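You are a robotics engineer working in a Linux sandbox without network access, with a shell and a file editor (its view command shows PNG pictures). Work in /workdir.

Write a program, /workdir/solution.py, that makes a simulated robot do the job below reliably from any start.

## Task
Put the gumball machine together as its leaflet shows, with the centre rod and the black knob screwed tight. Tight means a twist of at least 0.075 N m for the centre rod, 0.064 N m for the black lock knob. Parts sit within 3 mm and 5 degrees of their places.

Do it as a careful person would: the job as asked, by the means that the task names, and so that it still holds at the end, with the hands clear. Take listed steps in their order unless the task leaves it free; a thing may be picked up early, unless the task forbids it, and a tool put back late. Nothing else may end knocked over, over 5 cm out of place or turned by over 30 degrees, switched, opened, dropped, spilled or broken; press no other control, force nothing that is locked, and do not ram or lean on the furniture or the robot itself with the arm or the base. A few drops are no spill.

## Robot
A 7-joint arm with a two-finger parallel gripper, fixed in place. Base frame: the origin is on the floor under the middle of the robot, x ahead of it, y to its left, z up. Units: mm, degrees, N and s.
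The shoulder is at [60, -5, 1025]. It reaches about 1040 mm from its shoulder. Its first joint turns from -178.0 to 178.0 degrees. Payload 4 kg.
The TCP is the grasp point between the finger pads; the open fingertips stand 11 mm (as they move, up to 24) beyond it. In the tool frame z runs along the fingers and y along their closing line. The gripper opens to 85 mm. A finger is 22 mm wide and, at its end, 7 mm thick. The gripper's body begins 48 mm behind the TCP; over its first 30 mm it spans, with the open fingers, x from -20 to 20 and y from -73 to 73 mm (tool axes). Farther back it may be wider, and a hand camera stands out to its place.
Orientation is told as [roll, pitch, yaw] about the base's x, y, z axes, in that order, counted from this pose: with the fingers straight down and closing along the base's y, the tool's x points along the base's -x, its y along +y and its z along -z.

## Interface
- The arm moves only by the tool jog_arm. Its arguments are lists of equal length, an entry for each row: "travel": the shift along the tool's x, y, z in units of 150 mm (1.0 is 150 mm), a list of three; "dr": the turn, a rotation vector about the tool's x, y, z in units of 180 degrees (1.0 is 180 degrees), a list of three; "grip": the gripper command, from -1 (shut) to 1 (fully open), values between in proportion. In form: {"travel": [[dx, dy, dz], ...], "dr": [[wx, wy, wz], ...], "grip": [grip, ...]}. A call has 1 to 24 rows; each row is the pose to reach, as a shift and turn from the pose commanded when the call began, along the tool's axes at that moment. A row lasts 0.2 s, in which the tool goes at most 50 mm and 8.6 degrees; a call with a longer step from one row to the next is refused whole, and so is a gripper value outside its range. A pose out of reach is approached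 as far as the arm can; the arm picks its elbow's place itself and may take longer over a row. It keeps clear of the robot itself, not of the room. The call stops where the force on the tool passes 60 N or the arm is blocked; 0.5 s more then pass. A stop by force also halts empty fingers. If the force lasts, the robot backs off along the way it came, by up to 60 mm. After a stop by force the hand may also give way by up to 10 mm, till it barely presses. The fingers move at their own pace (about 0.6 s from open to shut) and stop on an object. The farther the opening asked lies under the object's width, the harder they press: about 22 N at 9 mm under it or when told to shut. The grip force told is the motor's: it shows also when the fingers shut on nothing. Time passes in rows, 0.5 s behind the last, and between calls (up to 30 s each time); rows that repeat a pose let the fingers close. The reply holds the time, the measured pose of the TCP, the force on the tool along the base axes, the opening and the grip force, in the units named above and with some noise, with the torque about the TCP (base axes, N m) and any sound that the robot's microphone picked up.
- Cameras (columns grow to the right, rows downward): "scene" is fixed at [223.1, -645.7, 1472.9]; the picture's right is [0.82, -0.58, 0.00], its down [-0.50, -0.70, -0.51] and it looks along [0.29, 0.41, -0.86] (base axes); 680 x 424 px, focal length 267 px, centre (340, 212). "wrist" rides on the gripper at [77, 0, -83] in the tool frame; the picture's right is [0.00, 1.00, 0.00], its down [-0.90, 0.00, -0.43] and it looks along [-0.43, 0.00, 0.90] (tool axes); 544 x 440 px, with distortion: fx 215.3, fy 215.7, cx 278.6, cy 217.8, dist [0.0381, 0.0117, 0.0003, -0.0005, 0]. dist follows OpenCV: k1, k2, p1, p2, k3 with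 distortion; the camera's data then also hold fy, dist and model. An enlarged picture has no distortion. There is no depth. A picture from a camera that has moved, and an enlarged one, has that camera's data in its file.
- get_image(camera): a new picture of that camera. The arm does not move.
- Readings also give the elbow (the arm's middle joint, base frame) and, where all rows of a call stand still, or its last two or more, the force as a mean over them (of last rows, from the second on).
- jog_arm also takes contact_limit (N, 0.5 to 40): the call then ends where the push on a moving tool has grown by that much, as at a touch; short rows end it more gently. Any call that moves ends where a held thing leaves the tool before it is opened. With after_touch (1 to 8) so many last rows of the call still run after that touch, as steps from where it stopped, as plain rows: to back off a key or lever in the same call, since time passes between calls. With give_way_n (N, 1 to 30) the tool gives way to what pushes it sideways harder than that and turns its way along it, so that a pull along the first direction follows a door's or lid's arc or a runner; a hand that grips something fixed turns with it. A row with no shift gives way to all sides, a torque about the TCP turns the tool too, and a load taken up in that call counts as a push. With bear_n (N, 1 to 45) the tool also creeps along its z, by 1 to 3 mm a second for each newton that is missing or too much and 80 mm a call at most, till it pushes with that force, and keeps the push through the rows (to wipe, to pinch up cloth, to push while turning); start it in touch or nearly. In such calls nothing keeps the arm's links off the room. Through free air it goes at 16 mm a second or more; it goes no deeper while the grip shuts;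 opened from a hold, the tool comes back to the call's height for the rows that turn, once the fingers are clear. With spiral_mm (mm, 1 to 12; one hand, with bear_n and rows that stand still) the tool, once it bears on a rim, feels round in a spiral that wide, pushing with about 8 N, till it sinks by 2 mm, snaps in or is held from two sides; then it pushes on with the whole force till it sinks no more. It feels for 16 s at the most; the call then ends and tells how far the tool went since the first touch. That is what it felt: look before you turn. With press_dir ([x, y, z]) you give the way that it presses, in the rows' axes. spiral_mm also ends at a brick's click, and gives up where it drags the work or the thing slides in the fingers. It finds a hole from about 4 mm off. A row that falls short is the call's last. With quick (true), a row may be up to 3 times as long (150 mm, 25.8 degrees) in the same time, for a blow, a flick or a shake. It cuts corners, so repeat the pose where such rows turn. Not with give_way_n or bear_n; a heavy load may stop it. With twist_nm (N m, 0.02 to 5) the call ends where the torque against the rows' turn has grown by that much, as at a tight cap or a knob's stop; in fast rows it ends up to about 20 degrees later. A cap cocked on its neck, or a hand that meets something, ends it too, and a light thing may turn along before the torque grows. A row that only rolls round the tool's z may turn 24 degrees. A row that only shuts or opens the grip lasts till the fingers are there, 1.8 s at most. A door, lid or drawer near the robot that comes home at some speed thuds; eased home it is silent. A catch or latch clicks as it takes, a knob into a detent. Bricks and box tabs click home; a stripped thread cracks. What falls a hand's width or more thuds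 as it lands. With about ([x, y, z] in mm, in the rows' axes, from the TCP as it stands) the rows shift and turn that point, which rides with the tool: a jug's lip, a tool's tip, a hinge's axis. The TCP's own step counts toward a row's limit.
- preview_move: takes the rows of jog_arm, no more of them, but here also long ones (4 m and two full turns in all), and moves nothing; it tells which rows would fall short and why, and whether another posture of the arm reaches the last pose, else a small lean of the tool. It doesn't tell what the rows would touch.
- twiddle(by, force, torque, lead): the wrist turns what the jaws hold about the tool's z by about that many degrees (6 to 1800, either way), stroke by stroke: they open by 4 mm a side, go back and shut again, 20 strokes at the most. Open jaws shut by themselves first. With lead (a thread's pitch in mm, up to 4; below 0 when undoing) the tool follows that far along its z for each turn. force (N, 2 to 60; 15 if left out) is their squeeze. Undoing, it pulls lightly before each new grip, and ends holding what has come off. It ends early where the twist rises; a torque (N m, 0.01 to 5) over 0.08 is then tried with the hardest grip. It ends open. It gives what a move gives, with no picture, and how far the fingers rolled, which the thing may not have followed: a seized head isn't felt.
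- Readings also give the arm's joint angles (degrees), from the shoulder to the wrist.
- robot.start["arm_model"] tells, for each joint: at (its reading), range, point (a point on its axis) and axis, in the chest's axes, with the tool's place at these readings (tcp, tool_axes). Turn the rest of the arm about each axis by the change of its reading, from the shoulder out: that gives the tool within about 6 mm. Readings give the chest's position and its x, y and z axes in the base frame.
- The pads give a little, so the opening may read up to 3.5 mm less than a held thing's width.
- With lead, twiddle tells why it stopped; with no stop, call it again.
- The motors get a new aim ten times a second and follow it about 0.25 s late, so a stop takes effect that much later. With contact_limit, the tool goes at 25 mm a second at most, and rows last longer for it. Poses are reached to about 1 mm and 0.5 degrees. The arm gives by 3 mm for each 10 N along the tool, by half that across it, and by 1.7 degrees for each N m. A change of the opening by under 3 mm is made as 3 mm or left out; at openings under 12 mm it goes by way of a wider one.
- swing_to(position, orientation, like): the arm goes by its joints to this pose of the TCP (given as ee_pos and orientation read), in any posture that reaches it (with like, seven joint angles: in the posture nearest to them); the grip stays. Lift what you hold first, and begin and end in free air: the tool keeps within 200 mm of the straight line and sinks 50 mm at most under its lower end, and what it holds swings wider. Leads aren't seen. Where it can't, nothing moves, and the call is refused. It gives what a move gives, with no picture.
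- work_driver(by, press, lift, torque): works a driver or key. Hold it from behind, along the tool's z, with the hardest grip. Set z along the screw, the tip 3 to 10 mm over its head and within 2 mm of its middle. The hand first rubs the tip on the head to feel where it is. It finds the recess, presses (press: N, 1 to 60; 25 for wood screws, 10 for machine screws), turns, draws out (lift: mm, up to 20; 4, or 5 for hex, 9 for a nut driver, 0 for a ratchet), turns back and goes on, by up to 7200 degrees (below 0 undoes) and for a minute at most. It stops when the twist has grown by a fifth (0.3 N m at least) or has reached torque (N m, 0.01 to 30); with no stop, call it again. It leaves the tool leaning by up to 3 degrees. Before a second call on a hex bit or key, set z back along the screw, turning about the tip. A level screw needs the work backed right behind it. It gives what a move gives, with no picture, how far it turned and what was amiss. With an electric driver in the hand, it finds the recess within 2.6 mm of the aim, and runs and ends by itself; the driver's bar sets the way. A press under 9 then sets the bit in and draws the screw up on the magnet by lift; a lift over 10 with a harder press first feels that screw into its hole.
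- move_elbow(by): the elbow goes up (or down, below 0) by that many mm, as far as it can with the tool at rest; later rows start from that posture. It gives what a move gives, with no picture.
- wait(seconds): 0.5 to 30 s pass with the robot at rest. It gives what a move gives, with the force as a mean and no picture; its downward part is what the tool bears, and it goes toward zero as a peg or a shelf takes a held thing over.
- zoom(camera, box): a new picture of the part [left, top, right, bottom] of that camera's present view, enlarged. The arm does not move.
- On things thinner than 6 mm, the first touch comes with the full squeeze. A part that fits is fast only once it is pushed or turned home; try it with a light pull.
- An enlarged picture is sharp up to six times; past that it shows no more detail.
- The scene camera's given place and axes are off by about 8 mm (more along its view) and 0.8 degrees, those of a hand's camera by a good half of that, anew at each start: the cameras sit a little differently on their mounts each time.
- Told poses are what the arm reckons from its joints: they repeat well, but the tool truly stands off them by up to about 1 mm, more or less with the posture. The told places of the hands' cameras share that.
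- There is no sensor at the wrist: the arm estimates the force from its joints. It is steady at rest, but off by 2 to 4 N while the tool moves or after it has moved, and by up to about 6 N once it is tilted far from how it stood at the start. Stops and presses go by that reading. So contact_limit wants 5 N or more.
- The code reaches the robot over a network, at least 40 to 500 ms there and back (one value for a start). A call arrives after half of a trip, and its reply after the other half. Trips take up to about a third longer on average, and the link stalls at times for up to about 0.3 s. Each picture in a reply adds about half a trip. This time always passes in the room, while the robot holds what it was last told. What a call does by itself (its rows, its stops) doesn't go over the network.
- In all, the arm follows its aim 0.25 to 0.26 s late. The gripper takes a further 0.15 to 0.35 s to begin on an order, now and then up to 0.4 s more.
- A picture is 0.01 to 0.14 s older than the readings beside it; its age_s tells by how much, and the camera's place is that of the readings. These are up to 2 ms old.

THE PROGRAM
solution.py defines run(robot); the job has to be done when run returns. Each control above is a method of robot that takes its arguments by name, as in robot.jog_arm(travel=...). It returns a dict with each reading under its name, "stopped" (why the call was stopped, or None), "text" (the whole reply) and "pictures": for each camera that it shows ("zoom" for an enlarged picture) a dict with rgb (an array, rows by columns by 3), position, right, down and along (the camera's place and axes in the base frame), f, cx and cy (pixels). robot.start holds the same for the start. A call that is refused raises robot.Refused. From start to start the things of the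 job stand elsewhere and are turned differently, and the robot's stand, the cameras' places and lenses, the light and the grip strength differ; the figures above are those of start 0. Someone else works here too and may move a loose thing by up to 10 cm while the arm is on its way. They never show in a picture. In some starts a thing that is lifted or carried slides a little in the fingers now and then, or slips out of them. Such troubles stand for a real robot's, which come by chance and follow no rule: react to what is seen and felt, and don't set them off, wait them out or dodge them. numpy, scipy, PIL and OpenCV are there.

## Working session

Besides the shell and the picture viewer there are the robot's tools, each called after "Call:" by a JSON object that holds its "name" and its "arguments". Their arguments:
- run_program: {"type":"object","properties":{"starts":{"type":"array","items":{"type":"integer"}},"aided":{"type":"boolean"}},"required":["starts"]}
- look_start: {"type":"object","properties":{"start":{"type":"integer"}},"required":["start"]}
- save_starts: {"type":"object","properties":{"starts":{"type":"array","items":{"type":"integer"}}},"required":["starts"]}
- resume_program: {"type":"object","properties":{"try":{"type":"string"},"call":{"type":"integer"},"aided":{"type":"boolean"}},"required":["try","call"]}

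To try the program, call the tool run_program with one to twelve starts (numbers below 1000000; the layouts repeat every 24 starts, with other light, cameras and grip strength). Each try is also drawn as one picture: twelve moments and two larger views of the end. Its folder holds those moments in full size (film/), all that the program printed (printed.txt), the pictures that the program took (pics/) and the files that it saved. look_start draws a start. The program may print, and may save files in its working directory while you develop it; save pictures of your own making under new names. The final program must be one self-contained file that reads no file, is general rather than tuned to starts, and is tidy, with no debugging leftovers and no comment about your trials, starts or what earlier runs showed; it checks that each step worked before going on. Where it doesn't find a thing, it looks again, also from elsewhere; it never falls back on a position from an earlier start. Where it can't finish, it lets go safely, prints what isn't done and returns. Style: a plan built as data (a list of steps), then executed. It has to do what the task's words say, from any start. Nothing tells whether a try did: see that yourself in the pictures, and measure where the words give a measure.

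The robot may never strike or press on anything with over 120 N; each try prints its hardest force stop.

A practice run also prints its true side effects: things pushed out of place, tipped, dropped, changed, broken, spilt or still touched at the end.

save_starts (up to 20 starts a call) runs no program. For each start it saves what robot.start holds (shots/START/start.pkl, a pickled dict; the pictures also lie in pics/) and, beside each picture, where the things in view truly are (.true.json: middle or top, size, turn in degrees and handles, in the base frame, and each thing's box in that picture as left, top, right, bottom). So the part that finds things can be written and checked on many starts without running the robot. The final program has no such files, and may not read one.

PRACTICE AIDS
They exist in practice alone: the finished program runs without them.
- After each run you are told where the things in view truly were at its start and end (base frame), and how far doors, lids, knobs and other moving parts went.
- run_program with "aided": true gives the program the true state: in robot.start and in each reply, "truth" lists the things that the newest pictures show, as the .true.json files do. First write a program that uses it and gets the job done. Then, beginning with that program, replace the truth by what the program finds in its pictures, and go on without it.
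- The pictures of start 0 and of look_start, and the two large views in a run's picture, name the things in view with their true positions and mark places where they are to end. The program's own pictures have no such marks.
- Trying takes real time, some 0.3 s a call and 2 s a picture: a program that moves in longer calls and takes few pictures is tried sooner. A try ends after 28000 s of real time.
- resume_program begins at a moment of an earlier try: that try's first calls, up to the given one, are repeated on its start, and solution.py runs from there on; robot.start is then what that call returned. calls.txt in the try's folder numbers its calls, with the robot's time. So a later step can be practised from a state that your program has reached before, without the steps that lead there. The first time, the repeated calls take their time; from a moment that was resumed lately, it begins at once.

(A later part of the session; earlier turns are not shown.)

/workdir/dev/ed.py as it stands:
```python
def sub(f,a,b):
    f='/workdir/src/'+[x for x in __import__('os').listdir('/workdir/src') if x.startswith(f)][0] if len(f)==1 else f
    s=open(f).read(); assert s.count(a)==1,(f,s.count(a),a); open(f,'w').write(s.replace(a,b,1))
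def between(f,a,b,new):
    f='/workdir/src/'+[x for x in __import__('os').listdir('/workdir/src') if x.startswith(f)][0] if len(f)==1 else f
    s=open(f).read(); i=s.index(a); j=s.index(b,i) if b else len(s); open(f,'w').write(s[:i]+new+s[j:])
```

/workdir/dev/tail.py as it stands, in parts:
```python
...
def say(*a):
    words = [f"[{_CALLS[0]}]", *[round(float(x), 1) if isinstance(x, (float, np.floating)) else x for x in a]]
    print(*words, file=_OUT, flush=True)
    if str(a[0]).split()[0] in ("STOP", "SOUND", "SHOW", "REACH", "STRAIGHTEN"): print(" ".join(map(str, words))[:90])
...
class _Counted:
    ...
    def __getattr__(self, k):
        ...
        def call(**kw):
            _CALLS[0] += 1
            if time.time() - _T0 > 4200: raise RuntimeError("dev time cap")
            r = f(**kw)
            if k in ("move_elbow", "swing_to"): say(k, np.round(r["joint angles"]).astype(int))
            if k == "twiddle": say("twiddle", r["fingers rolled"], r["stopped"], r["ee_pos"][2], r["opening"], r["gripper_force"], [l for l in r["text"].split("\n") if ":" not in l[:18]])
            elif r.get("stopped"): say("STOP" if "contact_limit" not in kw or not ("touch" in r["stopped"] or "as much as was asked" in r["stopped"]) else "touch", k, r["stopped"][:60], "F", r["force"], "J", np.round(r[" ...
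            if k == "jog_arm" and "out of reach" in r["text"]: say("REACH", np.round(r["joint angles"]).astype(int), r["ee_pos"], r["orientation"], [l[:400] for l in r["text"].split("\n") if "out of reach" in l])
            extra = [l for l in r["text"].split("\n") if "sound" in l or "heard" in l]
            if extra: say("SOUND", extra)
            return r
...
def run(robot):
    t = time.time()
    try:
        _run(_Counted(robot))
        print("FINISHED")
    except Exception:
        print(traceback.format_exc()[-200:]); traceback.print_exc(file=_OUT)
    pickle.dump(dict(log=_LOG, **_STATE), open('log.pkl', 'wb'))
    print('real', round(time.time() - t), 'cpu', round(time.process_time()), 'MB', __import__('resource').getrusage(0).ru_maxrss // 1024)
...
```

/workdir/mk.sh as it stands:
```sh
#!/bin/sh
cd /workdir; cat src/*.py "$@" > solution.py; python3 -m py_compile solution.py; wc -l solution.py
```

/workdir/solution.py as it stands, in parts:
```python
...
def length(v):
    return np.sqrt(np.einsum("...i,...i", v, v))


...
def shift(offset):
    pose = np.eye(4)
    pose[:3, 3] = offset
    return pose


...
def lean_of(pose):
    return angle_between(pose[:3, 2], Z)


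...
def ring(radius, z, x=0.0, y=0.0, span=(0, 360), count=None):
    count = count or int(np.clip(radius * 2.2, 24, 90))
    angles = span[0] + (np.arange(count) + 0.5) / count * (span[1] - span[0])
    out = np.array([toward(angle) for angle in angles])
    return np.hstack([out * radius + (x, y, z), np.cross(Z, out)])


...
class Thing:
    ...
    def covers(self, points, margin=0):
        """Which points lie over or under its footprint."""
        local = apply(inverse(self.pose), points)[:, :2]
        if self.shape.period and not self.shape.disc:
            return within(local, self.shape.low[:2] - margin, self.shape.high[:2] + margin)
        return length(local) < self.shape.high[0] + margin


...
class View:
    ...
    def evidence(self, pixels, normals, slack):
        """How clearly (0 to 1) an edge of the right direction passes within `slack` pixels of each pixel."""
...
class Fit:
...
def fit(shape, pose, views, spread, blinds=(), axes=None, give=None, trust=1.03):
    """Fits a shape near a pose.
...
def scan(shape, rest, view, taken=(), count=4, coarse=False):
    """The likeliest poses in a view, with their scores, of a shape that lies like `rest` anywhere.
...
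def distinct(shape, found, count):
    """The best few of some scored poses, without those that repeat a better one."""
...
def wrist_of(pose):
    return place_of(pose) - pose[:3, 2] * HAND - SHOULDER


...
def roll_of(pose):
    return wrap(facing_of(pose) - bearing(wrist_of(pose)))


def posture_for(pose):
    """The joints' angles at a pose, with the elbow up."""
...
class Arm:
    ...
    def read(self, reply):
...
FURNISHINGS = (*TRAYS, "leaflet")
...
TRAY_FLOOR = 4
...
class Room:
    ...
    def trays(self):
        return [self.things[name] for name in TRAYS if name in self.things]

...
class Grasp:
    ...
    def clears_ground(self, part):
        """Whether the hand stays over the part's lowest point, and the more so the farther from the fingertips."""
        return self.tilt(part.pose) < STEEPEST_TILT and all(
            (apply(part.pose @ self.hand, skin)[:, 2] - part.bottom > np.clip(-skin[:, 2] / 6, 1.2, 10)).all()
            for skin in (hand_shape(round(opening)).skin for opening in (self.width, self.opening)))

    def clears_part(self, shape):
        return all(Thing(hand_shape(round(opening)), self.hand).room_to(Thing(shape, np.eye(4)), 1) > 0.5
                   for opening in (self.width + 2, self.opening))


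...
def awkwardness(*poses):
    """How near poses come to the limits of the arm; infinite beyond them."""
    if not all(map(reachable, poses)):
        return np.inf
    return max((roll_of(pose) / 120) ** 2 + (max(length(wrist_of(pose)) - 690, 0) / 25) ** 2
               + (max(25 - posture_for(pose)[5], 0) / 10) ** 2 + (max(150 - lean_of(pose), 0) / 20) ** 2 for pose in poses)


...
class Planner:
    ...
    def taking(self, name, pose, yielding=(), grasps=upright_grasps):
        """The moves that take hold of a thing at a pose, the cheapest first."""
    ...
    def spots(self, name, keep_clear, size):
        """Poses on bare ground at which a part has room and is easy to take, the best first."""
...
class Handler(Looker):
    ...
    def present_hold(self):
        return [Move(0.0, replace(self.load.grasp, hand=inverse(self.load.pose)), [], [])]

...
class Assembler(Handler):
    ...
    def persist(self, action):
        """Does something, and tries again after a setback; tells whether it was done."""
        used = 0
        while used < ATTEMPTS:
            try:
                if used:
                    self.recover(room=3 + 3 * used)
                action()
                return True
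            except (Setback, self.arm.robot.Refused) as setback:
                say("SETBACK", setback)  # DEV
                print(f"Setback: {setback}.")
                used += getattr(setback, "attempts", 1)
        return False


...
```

```bash
cd /workdir; cat dev/drops.py; cat tmp/what.py; for r in runs/0[2-4]*_start*; do f=$r/log.txt; [ -f $f ] || continue; awk -v r=$(basename $r) '/\] == /{p=$3" "$4} /held thing left/&&/STOP/{print r, $1, p} /not in the fingers as it was/&&/SETBACK/{print r,$1,"notin",p}' $f; done | awk '{print}' | head -120
```

```text
import json as _json, glob as _glob
def _start_of(robot):
    for n in WHAT:
        for f in _glob.glob(f'/workdir/runs/*_start{n}/pics/000_scene.json')[:1] + _glob.glob(f'/workdir/shots/{n}/pics/*scene.json')[:1]:
            if np.allclose(_json.load(open(f))['position'], robot.start['pictures']['scene']['position'], atol=0.2): return n
_approach, _dropped = Assembler.approach, set()
def _dropping(job, step):
    arm, room = job.arm, job.room
    rng = np.random.default_rng(int(abs(arm.mount[0, 3]) * 1000) + PLAN.index(step))
    if step.part not in _dropped and step.part.split()[-1] in WHAT.get(_start_of(arm.robot), ""):
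        _dropped.add(step.part)
        real = arm.robot.jog_arm
        def once(travel, dr, grip, **kw):
            del arm.robot.jog_arm
            k = min(int(rng.integers(2, 7)), len(grip) - 1)
            real_rows = min(k + 4, len(grip))
            arm.read(real(travel=travel[:real_rows], dr=dr[:real_rows], grip=[g if i < k - 2 else 2 * (arm.opening + 10) / 85.2 - 1 for i, g in enumerate(grip[:real_rows])], **kw))
            raise Setback(f"DROP {step.part}")
        arm.robot.jog_arm = once
    return _approach(job, step)
Assembler.approach = _dropping
WHAT = {49: "chute mechanism", 51: "mechanism", 63: "chute mechanism", 61: "mechanism knob", 50: "knob hopper", 62: "mechanism wheel", 33: "mechanism plate", 52: "chute lid", 53: "mechanism rod", 56: "chute knob", 64: "mechanism lid", 57: "chute plate"}
025_start4 [258] globe 
025_start5 [246] notin centre rod
025_start8 [250] notin centre rod
025_start8 [255] notin centre rod
025_start8 [260] notin centre rod
025_start8 [265] notin centre rod
027_start13 [160] dosing wheel
027_start14 [309] brush plate
027_start15 [73] chute 
030_start0 [267] 
030_start17 [92] 
031_start0 [166] coin mechanism
031_start0 [1039] coin mechanism
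031_start0 [1144] coin mechanism
031_start0 [1316] dosing wheel
031_start16 [231] notin coin mechanism
032_start32 [83] chute 
032_start32 [279] brush plate
032_start33 [346] notin centre rod
032_start33 [348] centre rod
032_start43 [59] chute 
036_start26 [123] hopper 
036_start27 [344] globe 
036_start31 [255] dosing wheel
036_start31 [381] globe 
036_start31 [443] lid 
038_start48 [232] brush plate
038_start51 [345] globe 
038_start53 [338] centre rod
038_start56 [179] dosing wheel
038_start58 [63] chute 
040_start33 [254] dosing wheel
040_start33 [416] lid 
040_start48 [300] globe 
040_start51 [163] coin mechanism
040_start59 [62] chute 
040_start59 [365] lid 
043_start86 [154] coin mechanism
044_start110 [209] hopper 
044_start99 [358] lid 
```

```bash
cd /workdir; for r in 032_start33 038_start53 041_start53; do echo "#### $r"; tail -4 runs/$r/printed.txt | cut -c1-200; done; dev/L 032_start33 325 420 140 | head -60; echo; dev/L 038_start53 320 420 140 | head -60
```

```text
#### 032_start33
Setback: the centre rod was not found.
Not done: fit the centre rod; fit the globe; fit the lid; fit the knob.
FINISHED
real 4380 cpu 1457 MB 318
#### 038_start53
[660] SHOW found knob [ 413.2 -305.1  752.9] lean 0.0
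The machine is put together.
FINISHED
real 3142 cpu 355 MB 214
#### 041_start53
                                 ^^^^^^^^^^^^^^^^^^^^^^^^^^^^^^^^^^
RuntimeError: dev time cap

real 4201 cpu 733 MB 350
[325] down to 8.5 force [ 2.6 -1.6 -7.4]
[326] held centr sup 0.50 seen 0.85 d [-0.1  0.2 -3. ] rot [-0.9 -0.8  1.5]
[328] held centr sup 0.51 seen 0.86 d [-0.  -0.1 -0.3] rot [-0.9 -0.8  0. ]
[334] down to 7.5 force [ -0.5  -3.  -14.9]
[335] held centr sup 0.47 seen 0.85 d [ 0.3 -0.6  0.1] rot [-0.4 -0.6 -0. ]
[337] held centr sup 0.46 seen 0.86 d [-0.2  0.5 -0.9] rot [-0.3 -0.2 -0. ]
[343] down to 7.4 force [ -2.3  -4.4 -16.7]
[344] held centr sup 0.47 seen 0.85 d [ 0.5 -1.1  0.9] rot [-0.3 -0.5  0. ]
[346] held centr sup 0.34 seen 0.54 d [ 2.7 -5.7 -3.7] rot [-5.8 -2.1  1.1]
[346] SETBACK the centre rod is not in the fingers as it was
[347] == centre rod
[348] STOP jog_arm stopped in row 5: the held thing left the tool; the commande F [-2.3, -0.4, -2.1] J [-50  22   7  85  -3  62   3]
[355] STOP jog_arm stopped in row 4: the force on the tool passed its limit at  F [-2.1, 2.4, 1.0] J [-40  29   8  97  -4  41  -4]
[361] fallen centr sup 0.15 seen 1.00 d [-62.6 -18.3  73.1] rot [-146.6 -100.6   -1.1]
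[367] fallen centr sup 0.21 seen 1.00 d [-30.3  36.5   6.7] rot [-91.4 -30.5  37.5]
[373] fallen centr sup 0.18 seen 1.00 d [75.4 69.9 15.3] rot [98.5 36.7 23.6]
[379] fallen centr sup 0.20 seen 1.00 d [-83.4 -14.   23.6] rot [110.  -41.1 -45.9]
[385] fallen centr sup 0.19 seen 1.00 d [-0.2 30.7 17.5] rot [ -40.5  102.6 -102.4]
[391] fallen centr sup 0.18 seen 1.00 d [ 38.  113.9  54.3] rot [41.3 -2.6  3.7]
---

[321] fallen centr sup 0.38 seen 1.00 d [-0.2 -0.5  0.3] rot [116.4  11.  114.4]
[321] SHOW found centre rod [ 542.7 -346.9  752.8] lean 90.1
[325] sight centr sup 0.44 seen 1.00 d [ 0.2  0.  -0.3] rot [ 1.1 -0.3  0.1]
[325] aside centre rod [ 202.2 -554.3  752.3] False lean 90.0 w 14 tilts 26.1 26.0 cost 8.5
[328] sight centr sup 0.49 seen 1.00 d [-0.   0.5 -0. ] rot [-0.  -0.  -0.1]
[334] closed 0.4 off [0.1 0.2 0.6] False
[336] held centr sup 0.34 seen 0.96 d [-0.7 -1.5 -8.6] rot [-2.1  5.6 -1.9]
[338] STOP jog_arm stopped in row 4: the held thing left the tool; the commande F [-2.3, 0.2, -2.2] J [-55  32  -7 104 -29  27  67]
[338] SOUND ['heard: thud']
[338] SETBACK the arm stopped on its way (stopped in row 4: the held thing left the tool; the commanded pose is now the measured one)
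[339] == centre rod
[351] fallen centr sup 0.40 seen 1.00 d [-27.6  22.9  12.4] rot [112.5  28.9 118.5]
[351] SHOW found centre rod [ 504.4 -343.2  753. ] lean 88.0
[356] sight centr sup 0.35 seen 1.00 d [ 0.1  0.6 -1.6] rot [-1.5  2.2  1.4]
[360] sight centr sup 0.35 seen 1.00 d [-0.2  0.1  0.9] rot [-0.3 -0.3  0.1]
[360] aside centre rod [ 203.4 -559.7  752. ] False lean 90.0 w 14 tilts 4.6 2.0 cost 5.0
[364] sight centr sup 0.41 seen 1.00 d [ 0.  -1.1 -0. ] rot [ 0.   0.  -1.1]
[369] closed 11.2 off [-0.6 -0.7  8.5] True
[371] SETBACK the fingers did not get hold of the centre rod
[371] == centre rod
[375] sight centr sup 0.36 seen 1.00 d [-0.   1.1 -0.2] rot [0.5 0.4 0.8]
[381] sight centr sup 0.36 seen 1.00 d [-0.2 -0.   0.4] rot [3.7 0.4 0.2]
[381] aside centre rod [ 198.5 -596.9  752.3] False lean 90.0 w 14 tilts 15.9 14.0 cost 6.8
[385] sight centr sup 0.38 seen 1.00 d [ 0.4  0.  -0. ] rot [ 0.  -0.   0.3]
[390] closed 10.9 off [2.2 0.7 8.7] True
[392] SETBACK the fingers did not get hold of the centre rod
[393] == centre rod
[398] sight centr sup 0.38 seen 1.00 d [-0.3 -0.2  0.3] rot [-1.1 -0.  -0.4]
[403] sight centr sup 0.36 seen 1.00 d [-0.1  0.4 -0.2] rot [-1.1  0.   0.2]
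[403] aside centre rod [ 203.4 -559.7  752. ] True lean 90.0 w 16 tilts 18.3 18.0 cost 8.4
[407] sight centr sup 0.41 seen 1.00 d [ 0.3 -1.1 -0. ] rot [ 0.  -0.  -0.8]
[410] closed -0.4 off [ 0.6 -0.6  0.4] False
[412] held centr sup 0.39 seen 0.77 d [-0.4  0.  -0.7] rot [ 0.  -0.1  1. ]
[415] held centr sup 0.38 seen 0.79 d [ 2.8  0.7 -7. ] rot [ 1.1 -4.3 -0.1]
---
```

```bash
cd /workdir; cat src/c_vision.py
```

```text
# -------------------------------------------------------------------------------- pictures

DIRECTIONS = 12
SLACKS = (2, 5, 9)


def camera_pose(picture):
    pose = shift(picture["position"])
    axes = np.transpose([picture["right"], picture["down"], picture["along"]])
    pose[:3, :3] = Rotation.from_matrix(axes).as_matrix()
    return pose


class View:
    """A picture without distortion, with its camera's pose and the hand's pose and opening."""

    def __init__(self, picture, camera, tool=None, opening=None):
        self.rgb = np.asarray(picture["rgb"])
        self.lens = np.array([[picture["f"], 0, picture["cx"] - 0.5],
                              [0, picture.get("fy", picture["f"]), picture["cy"] - 0.5], [0, 0, 1]])
        self.camera, self.tool, self.opening = camera, tool, opening
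        self.load = None        # the thing in the fingers
        self.size = np.array(self.rgb.shape[1::-1])
        self.spread = {}

    @property
    def eye(self):
        return place_of(self.camera)

    def project(self, points):
        matrix = self.lens @ inverse(self.camera)[:3]
        pixels = cv2.perspectiveTransform(points.reshape(-1, 1, 3), matrix) if points.size else points
        return pixels.reshape(*points.shape[:-1], 2)

    def onto_level(self, pixels, z):
        """Where the pixels' lines of sight meet a level plane."""
        rays = np.c_[pixels, np.ones(len(pixels))] @ (self.camera[:3, :3] @ np.linalg.inv(self.lens)).T
        return self.eye + rays * ((z - self.eye[2]) / np.minimum(rays[:, 2], -1e-3))[:, None]

    def shows(self, pixels):
        return within(pixels, (3, 3), self.size - 6)

    def scale(self, point):
        """Pixels to the mm at a point."""
        return self.lens[0, 0] / max(apply(inverse(self.camera), point)[2], 1)

    def trace(self, edges):
        """The pixels of edge points and the edges' normals there."""
        pixels = self.project(edges[..., :3])
        along = unit(self.project(edges[..., :3] + 0.1 * edges[..., 3:]) - pixels)
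        return pixels, along[..., ::-1] * (1, -1)

    def look_up(self, picture, pixels, outside, layer=0):
        """The values of a picture, or of layers of one, at pixels."""
        width, height = self.size
        column, row = np.moveaxis((pixels + 0.5).astype(np.int32), -1, 0)
        return np.where(self.shows(pixels), picture.take((layer * height + row) * width + column, mode="clip"), outside)

    @cached_property
    def tone(self):
        return cv2.GaussianBlur(np.sqrt(self.rgb.astype(np.float32)) * 16, (0, 0), 0.9)

    @cached_property
    def contrast(self):
        """For each direction of the normal and each pixel, how clearly a sharp edge passes (0 to 255)."""
        gx, gy = (cv2.Sobel(self.tone, cv2.CV_32F, *order, scale=1 / 8) for order in ((1, 0), (0, 1)))
        xx, yy, xy = (cv2.GaussianBlur(np.einsum("ijk,ijk->ij", a, b), (0, 0), 0.8)
                      for a, b in ((gx, gx), (gy, gy), (gx, gy)))
        slope = np.sqrt(np.hypot(xx - yy, 2 * xy))
        ridge = np.maximum(slope - 0.8 * cv2.GaussianBlur(slope, (0, 0), 3), 0)
        strength = (255 * ridge / (ridge + 2.5 * np.median(slope) + 0.3)).astype(np.uint8)
        angle = (np.degrees(np.arctan2(2 * xy, xx - yy)) % 360 / 2).astype(np.uint8)
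        match = np.cos(np.radians(np.arange(256) + 0.5 - np.arange(0, 180, 180 / DIRECTIONS)[:, None])) ** 16
        return [cv2.multiply(strength, cv2.LUT(angle, table), scale=1 / 255) for table in (255 * match).astype(np.uint8)]

    def evidence(self, pixels, normals, slack):
        """How clearly (0 to 1) an edge of the right direction passes within `slack` pixels of each pixel."""
        slack = min(SLACKS, key=lambda known: abs(known - slack))
        if slack not in self.spread:
            disc = cv2.getStructuringElement(cv2.MORPH_ELLIPSE, (slack // 2 * 2 + 1,) * 2)
            self.spread[slack] = np.array([cv2.GaussianBlur(cv2.dilate(layer, disc), (0, 0), slack / 2.5)
                                           for layer in self.contrast])
        angle = np.arctan2(normals[..., 1], normals[..., 0], dtype=np.float32)
        layer = (angle * (DIRECTIONS / np.pi) + DIRECTIONS + 0.5).astype(np.int32) % DIRECTIONS
        return self.look_up(self.spread[slack], pixels, 0, layer) / np.float32(255)

    def offsets(self, pixels, normals, reach):
        """How far along its normal the best edge lies from each pixel, and how much it counts."""
        steps = np.arange(-reach - 1, reach + 1.01, 0.5)
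        along = normals[:, ::-1] * (1, -1)
        profile = 0
        for aside in (-3, -1.5, 0, 1.5, 3):
            grid = ((pixels + along * aside)[:, None] + normals[:, None] * steps[:, None]).astype(np.float32)
            profile = profile + cv2.remap(self.tone, grid, None, cv2.INTER_LINEAR, borderMode=cv2.BORDER_REPLICATE) / 5
        slope = length(profile[:, 2:] - profile[:, :-2])
        left, middle, right, steps = slope[:, :-2], slope[:, 1:-1], slope[:, 2:], steps[2:-2]
        merit = np.sqrt(middle) * ((middle >= left) & (middle >= right)) * np.exp(-(steps / reach) ** 2)
        best = np.arange(len(pixels)), merit.argmax(1)
        left, middle, right = left[best], middle[best], right[best]
        fraction = np.clip((right - left) / (4 * middle - 2 * left - 2 * right + 1e-6), -0.5, 0.5)
        weight = (merit[best] > 0) * middle ** 2 / (middle ** 2 + (2.5 * self.grain) ** 2)
        return steps[best[1]] + fraction / 2, weight * self.shows(pixels)

    @cached_property
    def grain(self):
        return float(np.median(length(np.diff(self.tone[::3], axis=1)))) + 0.15

    @cached_property
    def paints(self):
        colour = cv2.GaussianBlur(self.rgb.astype(np.float32), (0, 0), 0.8) + 4
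        red, green, blue = colour.transpose(2, 0, 1)
        value = (red + green + blue) / 3
        around = cv2.resize(cv2.medianBlur(cv2.resize(value.astype(np.uint8), (68, 55)), 31), self.size) + 1.0
        span = np.maximum.reduce([red, green, blue]) - np.minimum.reduce([red, green, blue])
        gold = (red > 1.35 * blue) & (green > 1.3 * blue) & (green > 0.55 * red) & (red > 0.92 * green)
        glare = (value > 1.3 * around) & (cv2.blur(gold.astype(np.float32), (13, 13)) > 0.05)
        return {"red": (red > 1.45 * green) & (red > 1.45 * blue) & (green < 1.35 * blue), "gold": gold | glare,
                "light": (span < 0.45 * value) & (value > 0.9 * around),
                "dark": value < 0.8 * around, "plain": span < 0.3 * value}

    def busy(self, points, reach):
        """How clearly (0 to 1) any edge shows near each of some points; fully outside the picture."""
        size = int(2 * reach * self.scale(points.mean(0))) + 1
        edges = cv2.dilate(cv2.blur(np.max(self.contrast, 0), (3, 3)), np.ones((size, size), np.uint8))
        return self.look_up(edges, self.project(points), 255) / 255

    def painted(self, points, paint):
        """Which of the points have a colour; those outside the picture count half."""
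        return self.look_up(self.paints[paint], self.project(points), 0.5)


@dataclass
class Fit:
    pose: np.ndarray
    support: float      # how well the edges in view agree with the pictures, 0 to 1
    seen: float         # the share of the edges that is in view
    merit: float        # the sum of what speaks for the pose, less what chance would give


def edges_in_view(shape, pose, view, blinds=()):
    """The shape's edges that a view shows past the hand and other things, and their share."""
    edges = moved(pose, shape.edges(apply(inverse(pose), view.eye)))
    count = len(edges)
    edges = edges[view.shows(view.project(edges[:, :3]))]
    if view.tool is not None:
        blinds = [*blinds, (hand_shape(round(view.opening)), view.tool, 0.4)]
    if view.load and view.load.shape is not shape and not view.load.shape.ball:
        blinds = [*blinds, (view.load.shape, view.load.pose, 1.0)]
    for blind, where, margin in blinds:
        back = inverse(where)
        edges = edges[~blind.hides(apply(back, edges[:, :3]), apply(back, view.eye), margin)]
    return edges, len(edges) / max(count, 1)


def pixel_rates(view, points, axes):
    """How the points' pixels move with the six small motions in the frame `axes`."""
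    pixels, back = view.project(points), inverse(axes)
    return np.stack([view.project(apply(axes @ motion(0.01 * step) @ back, points)) - pixels
                     for step in np.eye(6)], 2) / 0.01


def search(sights, axes, spread, count=3):
    """The best few distinct motions within `spread` that lay the edges onto the pictures' edges."""
    free = spread > 0
    random = np.random.default_rng(0)
    traces = []
    for view, edges in sights:
        edges = edges[::len(edges) * len(sights) // 240 + 1]
        traces.append((view, *view.trace(edges), pixel_rates(view, edges[:, :3], axes)))
    sway = np.sqrt(np.mean(np.vstack([(rates ** 2).sum(1) for *_, rates in traces]), 0)) + 1e-6

    def best_around(centre, ranges, tries):
        pixels = np.maximum(ranges * sway, 1)[free]
        slack = max(1, 1.3 * (np.prod(2 * pixels) / tries) ** (1 / free.sum()))
        amounts = centre + np.vstack([np.zeros(6), random.uniform(-1, 1, (tries, 6)) * ranges])
        scores = sum(view.evidence(at + (amounts @ rates.reshape(-1, 6).T).reshape(-1, *at.shape), normals, slack).sum(1)
                     for view, at, normals, rates in traces)
        return amounts[np.argsort(-scores)], min(slack, 9)

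    ranked, slack = best_around(np.zeros(6), spread, 3000)
    found = []
    while len(ranked) and len(found) < count:
        near = np.minimum(spread, 2 * slack / sway)
        found.append(best_around(ranked[0], near, 800)[0][0])
        ranked = ranked[(abs(ranked - ranked[0]) * sway).max(1) > 2.5 * slack]
    return found


def misfit(view, edges, reach):
    """The edges' normals in the picture, their offsets from its edges, and robust weights."""
    pixels, normals = view.trace(edges)
    offsets, weights = view.offsets(pixels, normals, reach)
    return normals, offsets, weights / (1 + (offsets / (reach / 3.5)) ** 2)


def settle(sights, axes, spread):
    """The small motion that lays the edges exactly onto the pictures' edges."""
    total = np.eye(4)
    stiffness = np.diag(1 / np.maximum(spread, 1e-4) ** 2)
    for reach in (5, 4, 3, 3, 2, 2, 2):
        left, right = stiffness.copy(), np.zeros(6)
        for view, edges in sights:
            edges = moved(total, edges)
            normals, offsets, weights = misfit(view, edges, reach)
            rates = np.einsum("mi,mij->mj", normals, pixel_rates(view, edges[:, :3], axes))
            left += (rates.T * weights) @ rates / 4
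            right += (rates.T * weights) @ offsets / 4
        total = axes @ motion(np.linalg.solve(left, right)) @ inverse(axes) @ total
    return total


def judge(shape, pose, views, blinds=(), slack=2):
    scores, shares, colours = [np.zeros(0)], [0.0], []
    for view in views:
        edges, share = edges_in_view(shape, pose, view, blinds)
        if len(edges) > 10:
            scores.append(view.evidence(*view.trace(edges), slack))
            shares.append(share)
            if shape.paint:
                colours.append(view.painted(apply(pose, shape.swatch), shape.paint).mean())
    scores = np.concatenate(scores)
    colour = min(1, 0.3 + 1.4 * np.mean(colours)) if colours else 1
    scores *= colour
    return Fit(pose, scores.sum() / max(len(scores), 1), max(shares), (scores - 0.15).sum())


def fit(shape, pose, views, spread, blinds=(), axes=None, give=None, trust=1.03):
    """Fits a shape near a pose.

    `spread` is the range searched for the three shifts and three turns in the frame `axes` (the
    base's axes at the shape's middle, if none is given), and `give` how readily each of them
    yields in the fine fit. A pose farther off has to be `trust` times as good as the nearest.
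    """
    def sights_at(where):
        sights = [(view, edges_in_view(shape, where, view, blinds)[0]) for view in views]
        return [(view, edges) for view, edges in sights if len(edges) > 10]

    def settled(amounts):
        guess = axes @ motion(amounts) @ inverse(axes) @ pose
        for _ in range(2):
            guess = settle(sights_at(guess), axes, np.array(give or spread, float)) @ guess
        return judge(shape, guess, views, blinds)

    axes = shift(apply(pose, shape.centre)) if axes is None else axes
    sights = sights_at(pose)
    if not sights:
        return Fit(pose, 0.0, 0.0, 0.0)
    nearest = settled(np.zeros(6))
    best = max(map(settled, search(sights, axes, np.array(spread, float))), key=lambda found: found.merit)
    return best if best.merit > trust * nearest.merit else nearest


def fit_held(shape, pose, view, blinds, slid):
    """Fits a part in the fingers; one that has slid, or seems to have, is sought all over the pads' plane."""
    def fitted(guess, spread):
        return fit(shape, guess, [view], (*spread, 3 * bool(shape.period)), blinds, axes=pads,
                   give=(3, 3, 3, 0.3, 0.3, 0.3), trust=1.15)

    def credit(found):
        return found.support * min(found.seen, 0.45) * (1 - gap_between(pose, found.pose)[1] / 300)

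    pads = view.tool @ shift(Z * 18)
    near = fitted(pose, (3, 1.5, 3, 2, 4))
    if not slid and near.support > shape.faint + 0.07 and length(apply(near.pose - pose, shape.centre)) < 2.5:
        return near
    far = max((fitted(pads @ turn(Y * pitch) @ inverse(pads) @ raised(pose, -drop), (6, 1.5, 4, 2, 4.5))
               for drop in range(-7, 22, 7) for pitch in range(-24, 25, 8)), key=credit)
    return far if credit(far) > credit(near) * (1.03 if slid else 1.17) else near


def best_turned(shape, pose, views, step, blinds=()):
    """The pose, turned about its own axis by that multiple of a step at which it looks right."""
    turned = [pose @ turn(Z * yaw) for yaw in np.arange(0, shape.period, step)]
    return max(turned, key=lambda pose: judge(shape, pose, views, blinds, 5).support)


def scan(shape, rest, view, taken=(), count=4, coarse=False):
    """The likeliest poses in a view, with their scores, of a shape that lies like `rest` anywhere.

    Places within the `taken` things are left out.
    """
    def scores(pose, shifts, samples):
        outlines = shape.outlines(apply(inverse(pose), view.eye - shifts))
        chosen = np.linspace(0, len(shape.top) + outlines.shape[1] - 1, samples).astype(int)
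        top = moved(pose, shape.top[chosen[chosen < len(shape.top)]])
        edges = np.concatenate([np.broadcast_to(top, (len(shifts), *top.shape)),
                                moved(pose, outlines[:, chosen[len(top):] - len(shape.top)])], 1)
        edges[..., :3] += shifts[:, None]
        return view.evidence(*view.trace(edges), stride + 1).mean(1)

    stride = 8 if coarse else 4
    anchor = apply(rest, shape.top[:, :3].mean(0))
    grid = np.mgrid[2:view.size[0]:stride, 2:view.size[1]:stride].reshape(2, -1).T
    if shape.radius < 40:
        busy = cv2.blur(np.max(view.contrast, 0), (int(shape.radius * view.scale(anchor)) + 3,) * 2)
        busy = view.look_up(busy, grid, 0)
        grid = grid[busy > np.quantile(busy, 0.6)]
    spots = view.onto_level(grid, anchor[2])
    spots = spots[reach_to(spots) < 1150]
    for thing in taken:
        spots = spots[~thing.covers(spots)]
    yaws = [0] if shape.disc or not shape.period else np.arange(0, shape.period, np.clip(400 / shape.radius, 4, 10))
    found = []
    for yaw in yaws:
        pose, shifts = turn(Z * yaw, anchor) @ rest, spots - anchor
        colour = np.ones(len(shifts))
        if shape.paint:
            swatch = apply(pose, shape.swatch[::len(shape.swatch) // 8 + 1])
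            colour = view.painted(swatch + shifts[:, None], shape.paint).mean(1)
        shifts, weight = shifts[colour > 0.3], np.minimum(1, 0.3 + colour[colour > 0.3])
        for samples, kept in ((48, 600), (160, 60)) if len(yaws) == 1 else ((16, 700), (40, 100), (120, 5)):
            merit = weight * np.concatenate([scores(pose, some, samples)
                                             for some in np.array_split(shifts, len(shifts) // 1000 + 1)])
            best = np.argsort(-merit)[:kept]
            shifts, weight, merit = shifts[best], weight[best], merit[best]
        found += [(score, shift(offset) @ pose) for score, offset in zip(merit, shifts)]
    return distinct(shape, found, count)


def distinct(shape, found, count):
    """The best few of some scored poses, without those that repeat a better one."""
    kept = []
    for score, pose in sorted(found, key=lambda entry: -entry[0]):
        if all(length(apply(pose, shape.centre) - apply(other, shape.centre)) > max(10, shape.radius / 4)
               or not shape.disc and abs(wrap(yaw_of(pose) - yaw_of(other), shape.period or 1)) > 25
               for _, other in kept):
            kept.append((score, pose))
            if len(kept) == count:
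                break
    return kept


def calibrate(shape, poses, views, mount):
    """The camera's pose on the hand, and the shape's pose, at which all views agree.

    `poses` are the shape's poses as fitted to each view alone with the present `mount`.
    """
    marks = []
    for pose, view in zip(poses, views):
        edges = edges_in_view(shape, pose, view)[0]
        normals, offsets, weights = misfit(view, edges, 2)
        pixels = view.project(edges[:, :3]) + normals * offsets[:, None]
        marks.append((apply(inverse(pose), edges[:, :3]), pixels, normals, np.sqrt(weights)))

    def errors(amounts):
        pose = poses[0] @ motion(amounts[6:])
        for view in views:
            view.camera = view.tool @ mount @ motion(amounts[:6])
        return np.concatenate([((view.project(apply(pose, points)) - pixels) * normals).sum(1) * weights
                               for view, (points, pixels, normals, weights) in zip(views, marks)])

    amounts = np.zeros(12)
    stiffness = np.diag([0.1] * 3 + [10] * 3 + [0] * 3 + [1e6, 1e6, 0])
    for _ in range(6):
        now = errors(amounts)
        rates = np.array([(errors(amounts + 0.01 * step) - now) / 0.01 for step in np.eye(12)])
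        amounts -= np.linalg.solve(rates @ rates.T + stiffness, rates @ now + stiffness @ amounts)
    return mount @ motion(amounts[:6]), poses[0] @ motion(amounts[6:]), np.sqrt(np.mean(errors(amounts) ** 2))
```

```bash
cd /workdir; dev/L 038_start53 285 322 130 | head -20; echo ...; dev/L 038_start53 416 600 130 | head -70; echo; grep -n "DROP" runs/041_start53/log.txt
```

```text
[286] held centr sup 0.51 seen 0.83 d [ 0.8  1.  -0.3] rot [-0.8  0.7  0. ]
[287] SETBACK DROP centre rod
[289] == centre rod
[293] sight centr sup 0.16 seen 1.00 d [ 0.4  0.6 -8. ] rot [ 0. -0.  0.]
[299] fallen centr sup 0.24 seen 1.00 d [-2.6 -0.5 59.2] rot [ -3.2   1.  -81. ]
[309] fallen centr sup 0.17 seen 0.89 d [-42.4 -46.8  71.4] rot [  82.9 -141.2  -50.5]
[315] fallen centr sup 0.41 seen 1.00 d [47.2 74.  11.8] rot [83.4 56.3 76.2]
[321] fallen centr sup 0.38 seen 1.00 d [-0.2 -0.5  0.3] rot [116.4  11.  114.4]
[321] SHOW found centre rod [ 542.7 -346.9  752.8] lean 90.1
---
...
[433] fallen centr sup 0.15 seen 1.00 d [-83.6  36.5  56. ] rot [22.2 16.3 70.2]
[439] fallen centr sup 0.40 seen 1.00 d [-3.4 -1.1 13.1] rot [ 79.8 -54.9 -68.8]
[439] SHOW found centre rod [ 138.4 -571.1  753.7] lean 89.2
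[439] grasp 4.7 roll -66.4 tilt 52.0
[442] sight centr sup 0.43 seen 1.00 d [-1.5  0.2 -0. ] rot [ 0.  -0.  -1.3]
[448] closed -0.4 off [ 0.2 -0.5 -0.2] False
[450] held centr sup 0.33 seen 0.91 d [ 0.2 -0.7 -0.7] rot [ 0.1 -0.4 -0.1]
[453] mark body sup 0.00 seen 0.00 d [0. 0. 0.] rot [0. 0. 0.]
[456] seek 5 sup 0.58 seen 0.91 d [ 0.  -0.4 -0. ] rot [-0.   0.   0.3]
[464] fronts [61.2 48.8 52.5 48.1]
[464] machine 5 sup 0.61 seen 0.95 d [-0.   0.3 -0. ] rot [-0.  -0.  -0.3]
[464] SETBACK the machine was not seen where it was
[465] == centre rod
[469] mark body sup 0.00 seen 0.00 d [0. 0. 0.] rot [0. 0. 0.]
[472] seek 5 sup 0.59 seen 0.91 d [ 0.1 -0.2 -0. ] rot [ 0.  -0.   0.1]
[480] fronts [61.6 48.8 52.9 48.2]
[480] machine 5 sup 0.62 seen 0.95 d [-0.3  0.1  0. ] rot [ 0.  -0.  -0.1]
[480] SETBACK the machine was not seen where it was
[481] == centre rod
[485] mark body sup 0.00 seen 0.00 d [0. 0. 0.] rot [0. 0. 0.]
[488] seek 5 sup 0.59 seen 0.90 d [ 0.2 -0.  -0. ] rot [ 0.  -0.   0.1]
[496] fronts [61.7 49.2 53.1 48.1]
[496] machine 5 sup 0.62 seen 0.95 d [-0.  0.  0.] rot [ 0.  -0.  -0.1]
[496] SETBACK the machine was not seen where it was
[497] == centre rod
[501] mark body sup 0.00 seen 0.00 d [0. 0. 0.] rot [0. 0. 0.]
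[504] seek 5 sup 0.57 seen 0.93 d [-0.1 -0.1 -0. ] rot [0. 0. 0.]
[512] fronts [61.7 48.9 53.1 48.2]
[512] machine 5 sup 0.62 seen 0.95 d [0.1 0.  0. ] rot [0. 0. 0.]
[512] SETBACK the machine was not seen where it was
[513] == centre rod
[517] mark body sup 0.00 seen 0.00 d [0. 0. 0.] rot [-0. -0. -0.]
[520] seek 5 sup 0.59 seen 0.90 d [ 0.   0.2 -0. ] rot [-0.   0.   0.1]
[528] fronts [61.4 48.8 53.1 48.2]
[528] machine 5 sup 0.61 seen 0.95 d [ 0.  -0.1  0. ] rot [ 0.  -0.  -0.2]
[528] SETBACK the machine was not seen where it was
[529] == centre rod
[533] mark body sup 0.00 seen 0.00 d [0. 0. 0.] rot [-0. -0. -0.]
[535] held centr sup 0.40 seen 0.90 d [ 0.  -0.  -2.9] rot [ 1.4  0.5 -0. ]
[541] down to 6.2 force [-2.3  2.1  0.3]
[542] held centr sup 0.41 seen 0.89 d [-0.1 -0.  -0.4] rot [ 0.7  0.2 -0. ]
[548] sight centr sup 0.52 seen 1.00 d [ 0.4 -0.   0. ] rot [-0.2 -0.1 -0. ]
[555] closed -0.4 off [-0.   0.  -0.3] False
[556] twiddle 910.0 None 945.7 24.9 0.0 []
[557] twiddle 900.0 None 943.6 24.9 0.0 []
[558] twiddle 350.0 the twist at the wrist rose to the torque asked for 943.1 24.9 0.1 []
[558] screwed True -1.7 [ -25.    41.    53.5   80.8  -33.1   74.9 -140.2]
[561] == globe
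[567] sight globe sup 0.33 seen 1.00 d [ 0.6 -0.3  0.4] rot [-0.1 -0.   0. ]
[567] grasp 0.0 roll -1.4 tilt 0.0
[570] sight globe sup 0.37 seen 1.00 d [ 0.6 -0.3 -0. ] rot [ 0.1 -0.  -0. ]
[576] closed -0.1 off [0.6 0.7 1.1] False
[578] held globe sup 0.32 seen 0.96 d [0.7 0.9 0.1] rot [-0.   0.1 -0. ]
[580] mark hoppe sup 0.45 seen 0.85 d [ 0.4 -0.2 -0. ] rot [-0. -0.  0.]
[582] held globe sup 0.28 seen 0.96 d [0.  0.  0.1] rot [ 0.1 -0.   0. ]
[591] down to 0.3 force [0.2 1.  4.7]
[592] held globe sup 0.30 seen 0.90 d [-0.1  0.3  0.2] rot [0.4 0.2 0. ]
[598] sight globe sup 0.33 seen 0.98 d [-0.5  0.5  0. ] rot [-0.1 -0.   0. ]
[598] rests [0.2 0.5 0.5] 0.1 -0.1
[598] == lid
---

41:[97] SETBACK DROP coin mechanism
```

```bash
cd /workdir; grep -nE '.{121,}' src/*.py | grep -v '# DEV' | awk '{print length($0)": "$0}' | cut -c1-220; python3 -m pyflakes --version 2>/dev/null; python3 -m pycodestyle --version 2>/dev/null
```

```text
143: src/b_models.py:229:                 others=[ring(46, 0), ring(15, 20)], paint="light", swatch=ring(43.5, 10, count=12), period=120, disc=True)
146: src/b_models.py:282:                  top=[ring(14.3, 14.5, count=48)], others=[ring(14.3, 0.2, count=48), ring(4.3, 0)], pillars=[(14.5, 1, 14)],
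140: src/c_vision.py:74:        return [cv2.multiply(strength, cv2.LUT(angle, table), scale=1 / 255) for table in (255 * match).astype(np.uint8)]
141: src/c_vision.py:176:        scores = sum(view.evidence(at + (amounts @ rates.reshape(-1, 6).T).reshape(-1, *at.shape), normals, slack).sum(1)
141: src/e_room.py:43:        return self.table + TRAY_FLOOR * np.any([np.zeros(len(places)), *(tray.covers(places) for tray in self.trays())], 0)
152: src/e_room.py:85:        guesses = distinct(shape, [guess for view in views for guess in scan(shape, rest, view, taken, coarse=name in FURNISHINGS)], 6)
144: src/f_grasps.py:116:            yield from islice((grasp for grasp in grasps if grasp.clears_ground(part) and grasp.clears_part(part.shape)), 1)
141: src/g_plans.py:56:               + (max(25 - posture_for(pose)[5], 0) / 10) ** 2 + (max(150 - lean_of(pose), 0) / 20) ** 2 for pose in poses)
140: src/g_plans.py:164:        for limit, spot in product((3.5, np.inf), islice(self.spots(name, keep_clear, shape.high[0]), 40 * bool(takes))):
145: src/g_plans.py:247:            strains = [take.cost + awkwardness(*(pose @ take.grasp.hand for pose in (*turning[::3], goal))) for take in takes]
141: src/h_looking.py:98:            found = max((fit(shape, pose, [view], (10, 10, 30, 0, 0, 6)) for _, pose in scan(shape, shift(place), view)),
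147: src/i_handling.py:118:            move = (planner.righting if self.load.grasp.slanting else planner.parking)(name, self.present_hold(), keep_clear)
143: src/i_handling.py:190:        """Finds out whether the fingers still hold their load, and gets the hand clear, without a load that is stuck."""
153: src/j_assembly.py:118:        takes = [take for take in self.planner.taking(step.part, part.pose) if take.grasp.seats and take.grasp.tilt(part.pose) < 1]
```

```bash
cd /workdir; cat > tmp/e.py <<'EOF'
exec(open('/workdir/dev/ed.py').read())
sub('b','''                 others=[ring(46, 0), ring(15, 20)], paint="light", swatch=ring(43.5, 10, count=12), period=120, disc=True)''',
'''                 others=[ring(46, 0), ring(15, 20)], paint="light", swatch=ring(43.5, 10, count=12),
                 period=120, disc=True)''')
sub('b','''others=[ring(14.3, 0.2, count=48), ring(4.3, 0)], pillars=[(14.5, 1, 14)],
                  paint="dark",''','''others=[ring(14.3, 0.2, count=48), ring(4.3, 0)],
                  pillars=[(14.5, 1, 14)], paint="dark",''')
sub('c','''        return [cv2.multiply(strength, cv2.LUT(angle, table), scale=1 / 255) for table in (255 * match).astype(np.uint8)]''',
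'''        tables = (255 * match).astype(np.uint8)
        return [cv2.multiply(strength, cv2.LUT(angle, table), scale=1 / 255) for table in tables]''')
sub('c','''        scores = sum(view.evidence(at + (amounts @ rates.reshape(-1, 6).T).reshape(-1, *at.shape), normals, slack).sum(1)
                     for view, at, normals, rates in traces)
''','''        scores = 0
        for view, at, normals, rates in traces:
            shifted = at + (amounts @ rates.reshape(-1, 6).T).reshape(-1, *at.shape)
            scores = scores + view.evidence(shifted, normals, slack).sum(1)
''')
sub('e','''        return self.table + TRAY_FLOOR * np.any([np.zeros(len(places)), *(tray.covers(places) for tray in self.trays())], 0)''',
'''        in_tray = np.any([np.zeros(len(places)), *(tray.covers(places) for tray in self.trays())], 0)
        return self.table + TRAY_FLOOR * in_tray''')
sub('e','''        guesses = distinct(shape, [guess for view in views for guess in scan(shape, rest, view, taken, coarse=name in FURNISHINGS)], 6)
        poses = [pose for _, pose in guesses]''','''        guesses = [guess for view in views for guess in scan(shape, rest, view, taken, coarse=name in FURNISHINGS)]
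        poses = [pose for _, pose in distinct(shape, guesses, 6)]''')
sub('f','''            yield from islice((grasp for grasp in grasps if grasp.clears_ground(part) and grasp.clears_part(part.shape)), 1)''',
'''            clear = (grasp for grasp in grasps if grasp.clears_ground(part) and grasp.clears_part(part.shape))
            yield from islice(clear, 1)''')
sub('g','''    if not all(map(reachable, poses)):
        return np.inf
    return max((roll_of(pose) / 120) ** 2 + (max(length(wrist_of(pose)) - 690, 0) / 25) ** 2
               + (max(25 - posture_for(pose)[5], 0) / 10) ** 2 + (max(150 - lean_of(pose), 0) / 20) ** 2 for pose in poses)
''','''    def strain(pose):
        stretch, straightness, tilt = length(wrist_of(pose)) - 690, 25 - posture_for(pose)[5], 150 - lean_of(pose)
        return (roll_of(pose) / 120) ** 2 + (np.maximum((stretch / 25, straightness / 10, tilt / 20), 0) ** 2).sum()

    return max(map(strain, poses)) if all(map(reachable, poses)) else np.inf
''')
sub('g','''        for limit, spot in product((3.5, np.inf), islice(self.spots(name, keep_clear, shape.high[0]), 40 * bool(takes))):''',
'''        spots = islice(self.spots(name, keep_clear, shape.high[0]), 40) if takes else ()
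        for limit, spot in product((3.5, np.inf), spots):''')
sub('g','''            strains = [take.cost + awkwardness(*(pose @ take.grasp.hand for pose in (*turning[::3], goal))) for take in takes]''',
'''            strains = [take.cost + awkwardness(*(pose @ take.grasp.hand for pose in (*turning[::3], goal)))
                       for take in takes]''')
sub('h','''            found = max((fit(shape, pose, [view], (10, 10, 30, 0, 0, 6)) for _, pose in scan(shape, shift(place), view)),
                        key=lambda found: found.support)
''','''            fits = [fit(shape, pose, [view], (10, 10, 30, 0, 0, 6)) for _, pose in scan(shape, shift(place), view)]
            found = max(fits, key=lambda found: found.support, default=Fit(shift(place)))
''')
sub('c','''    support: float      # how well the edges in view agree with the pictures, 0 to 1
    seen: float         # the share of the edges that is in view
    merit: float        # the sum''','''    support: float = 0.0    # how well the edges in view agree with the pictures, 0 to 1
    seen: float = 0.0       # the share of the edges that is in view
    merit: float = 0.0      # the sum''')
sub('c','Fit(pose, 0.0, 0.0, 0.0)','Fit(pose)')
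sub('i','''            move = (planner.righting if self.load.grasp.slanting else planner.parking)(name, self.present_hold(), keep_clear)''',
'''            putting_down = planner.righting if self.load.grasp.slanting else planner.parking
            move = putting_down(name, self.present_hold(), keep_clear)''')
sub('i','''"""Finds out whether the fingers still hold their load, and gets the hand clear, without a load that is stuck."""''',
'''"""Finds out whether the load is still held, and gets the hand clear; a load that is stuck is let go."""''')
sub('j','''        takes = [take for take in self.planner.taking(step.part, part.pose) if take.grasp.seats and take.grasp.tilt(part.pose) < 1]''',
'''        takes = [take for take in self.planner.taking(step.part, part.pose)
                 if take.grasp.seats and take.grasp.tilt(part.pose) < 1]''')
sub('j','''        """Does something, and tries again after a setback; tells whether it was done."""''',
'''        """Does something, and tries again after a setback, refusal or fault; tells whether it was done."""''')
sub('j','''            except (Setback, self.arm.robot.Refused) as setback:
                say("SETBACK", setback)  # DEV
''','''            except Exception as setback:
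                say("SETBACK", setback)  # DEV
                if not isinstance(setback, Setback): say("SHOW EXCEPTION", repr(setback), traceback.format_exc())  # DEV
''')
sub('/workdir/dev/tail.py','raise RuntimeError("dev time cap")','raise KeyboardInterrupt("dev time cap")')
sub('/workdir/dev/tail.py','    except Exception:\n','    except BaseException:\n')
EOF
python3 tmp/e.py; grep -hE '.{121,}' src/*.py | grep -v '# DEV'; ./mk.sh dev/tail.py
cat > fin.sh <<'EOF'
#!/bin/sh
cd /workdir; cat src/*.py | grep -v '# DEV$' > solution.py; python3 -m py_compile solution.py; wc -l solution.py; grep -nE '\b(say|log)\(|DEV' solution.py
EOF
chmod +x fin.sh; ./fin.sh; cp solution.py tmp/final_a.py
cat > tmp/what.py <<'EOF'
WHAT = {96: "rod", 98: "rod", 99: "rod", 101: "rod", 105: "rod", 107: "rod", 109: "rod knob", 112: "rod", 97: "knob chute", 102: "mechanism globe", 103: "knob wheel", 110: "chute lid"}
EOF
./mk.sh dev/tail.py tmp/what.py dev/drops.py
```

```text
2361 solution.py
2267 solution.py
2383 solution.py
```

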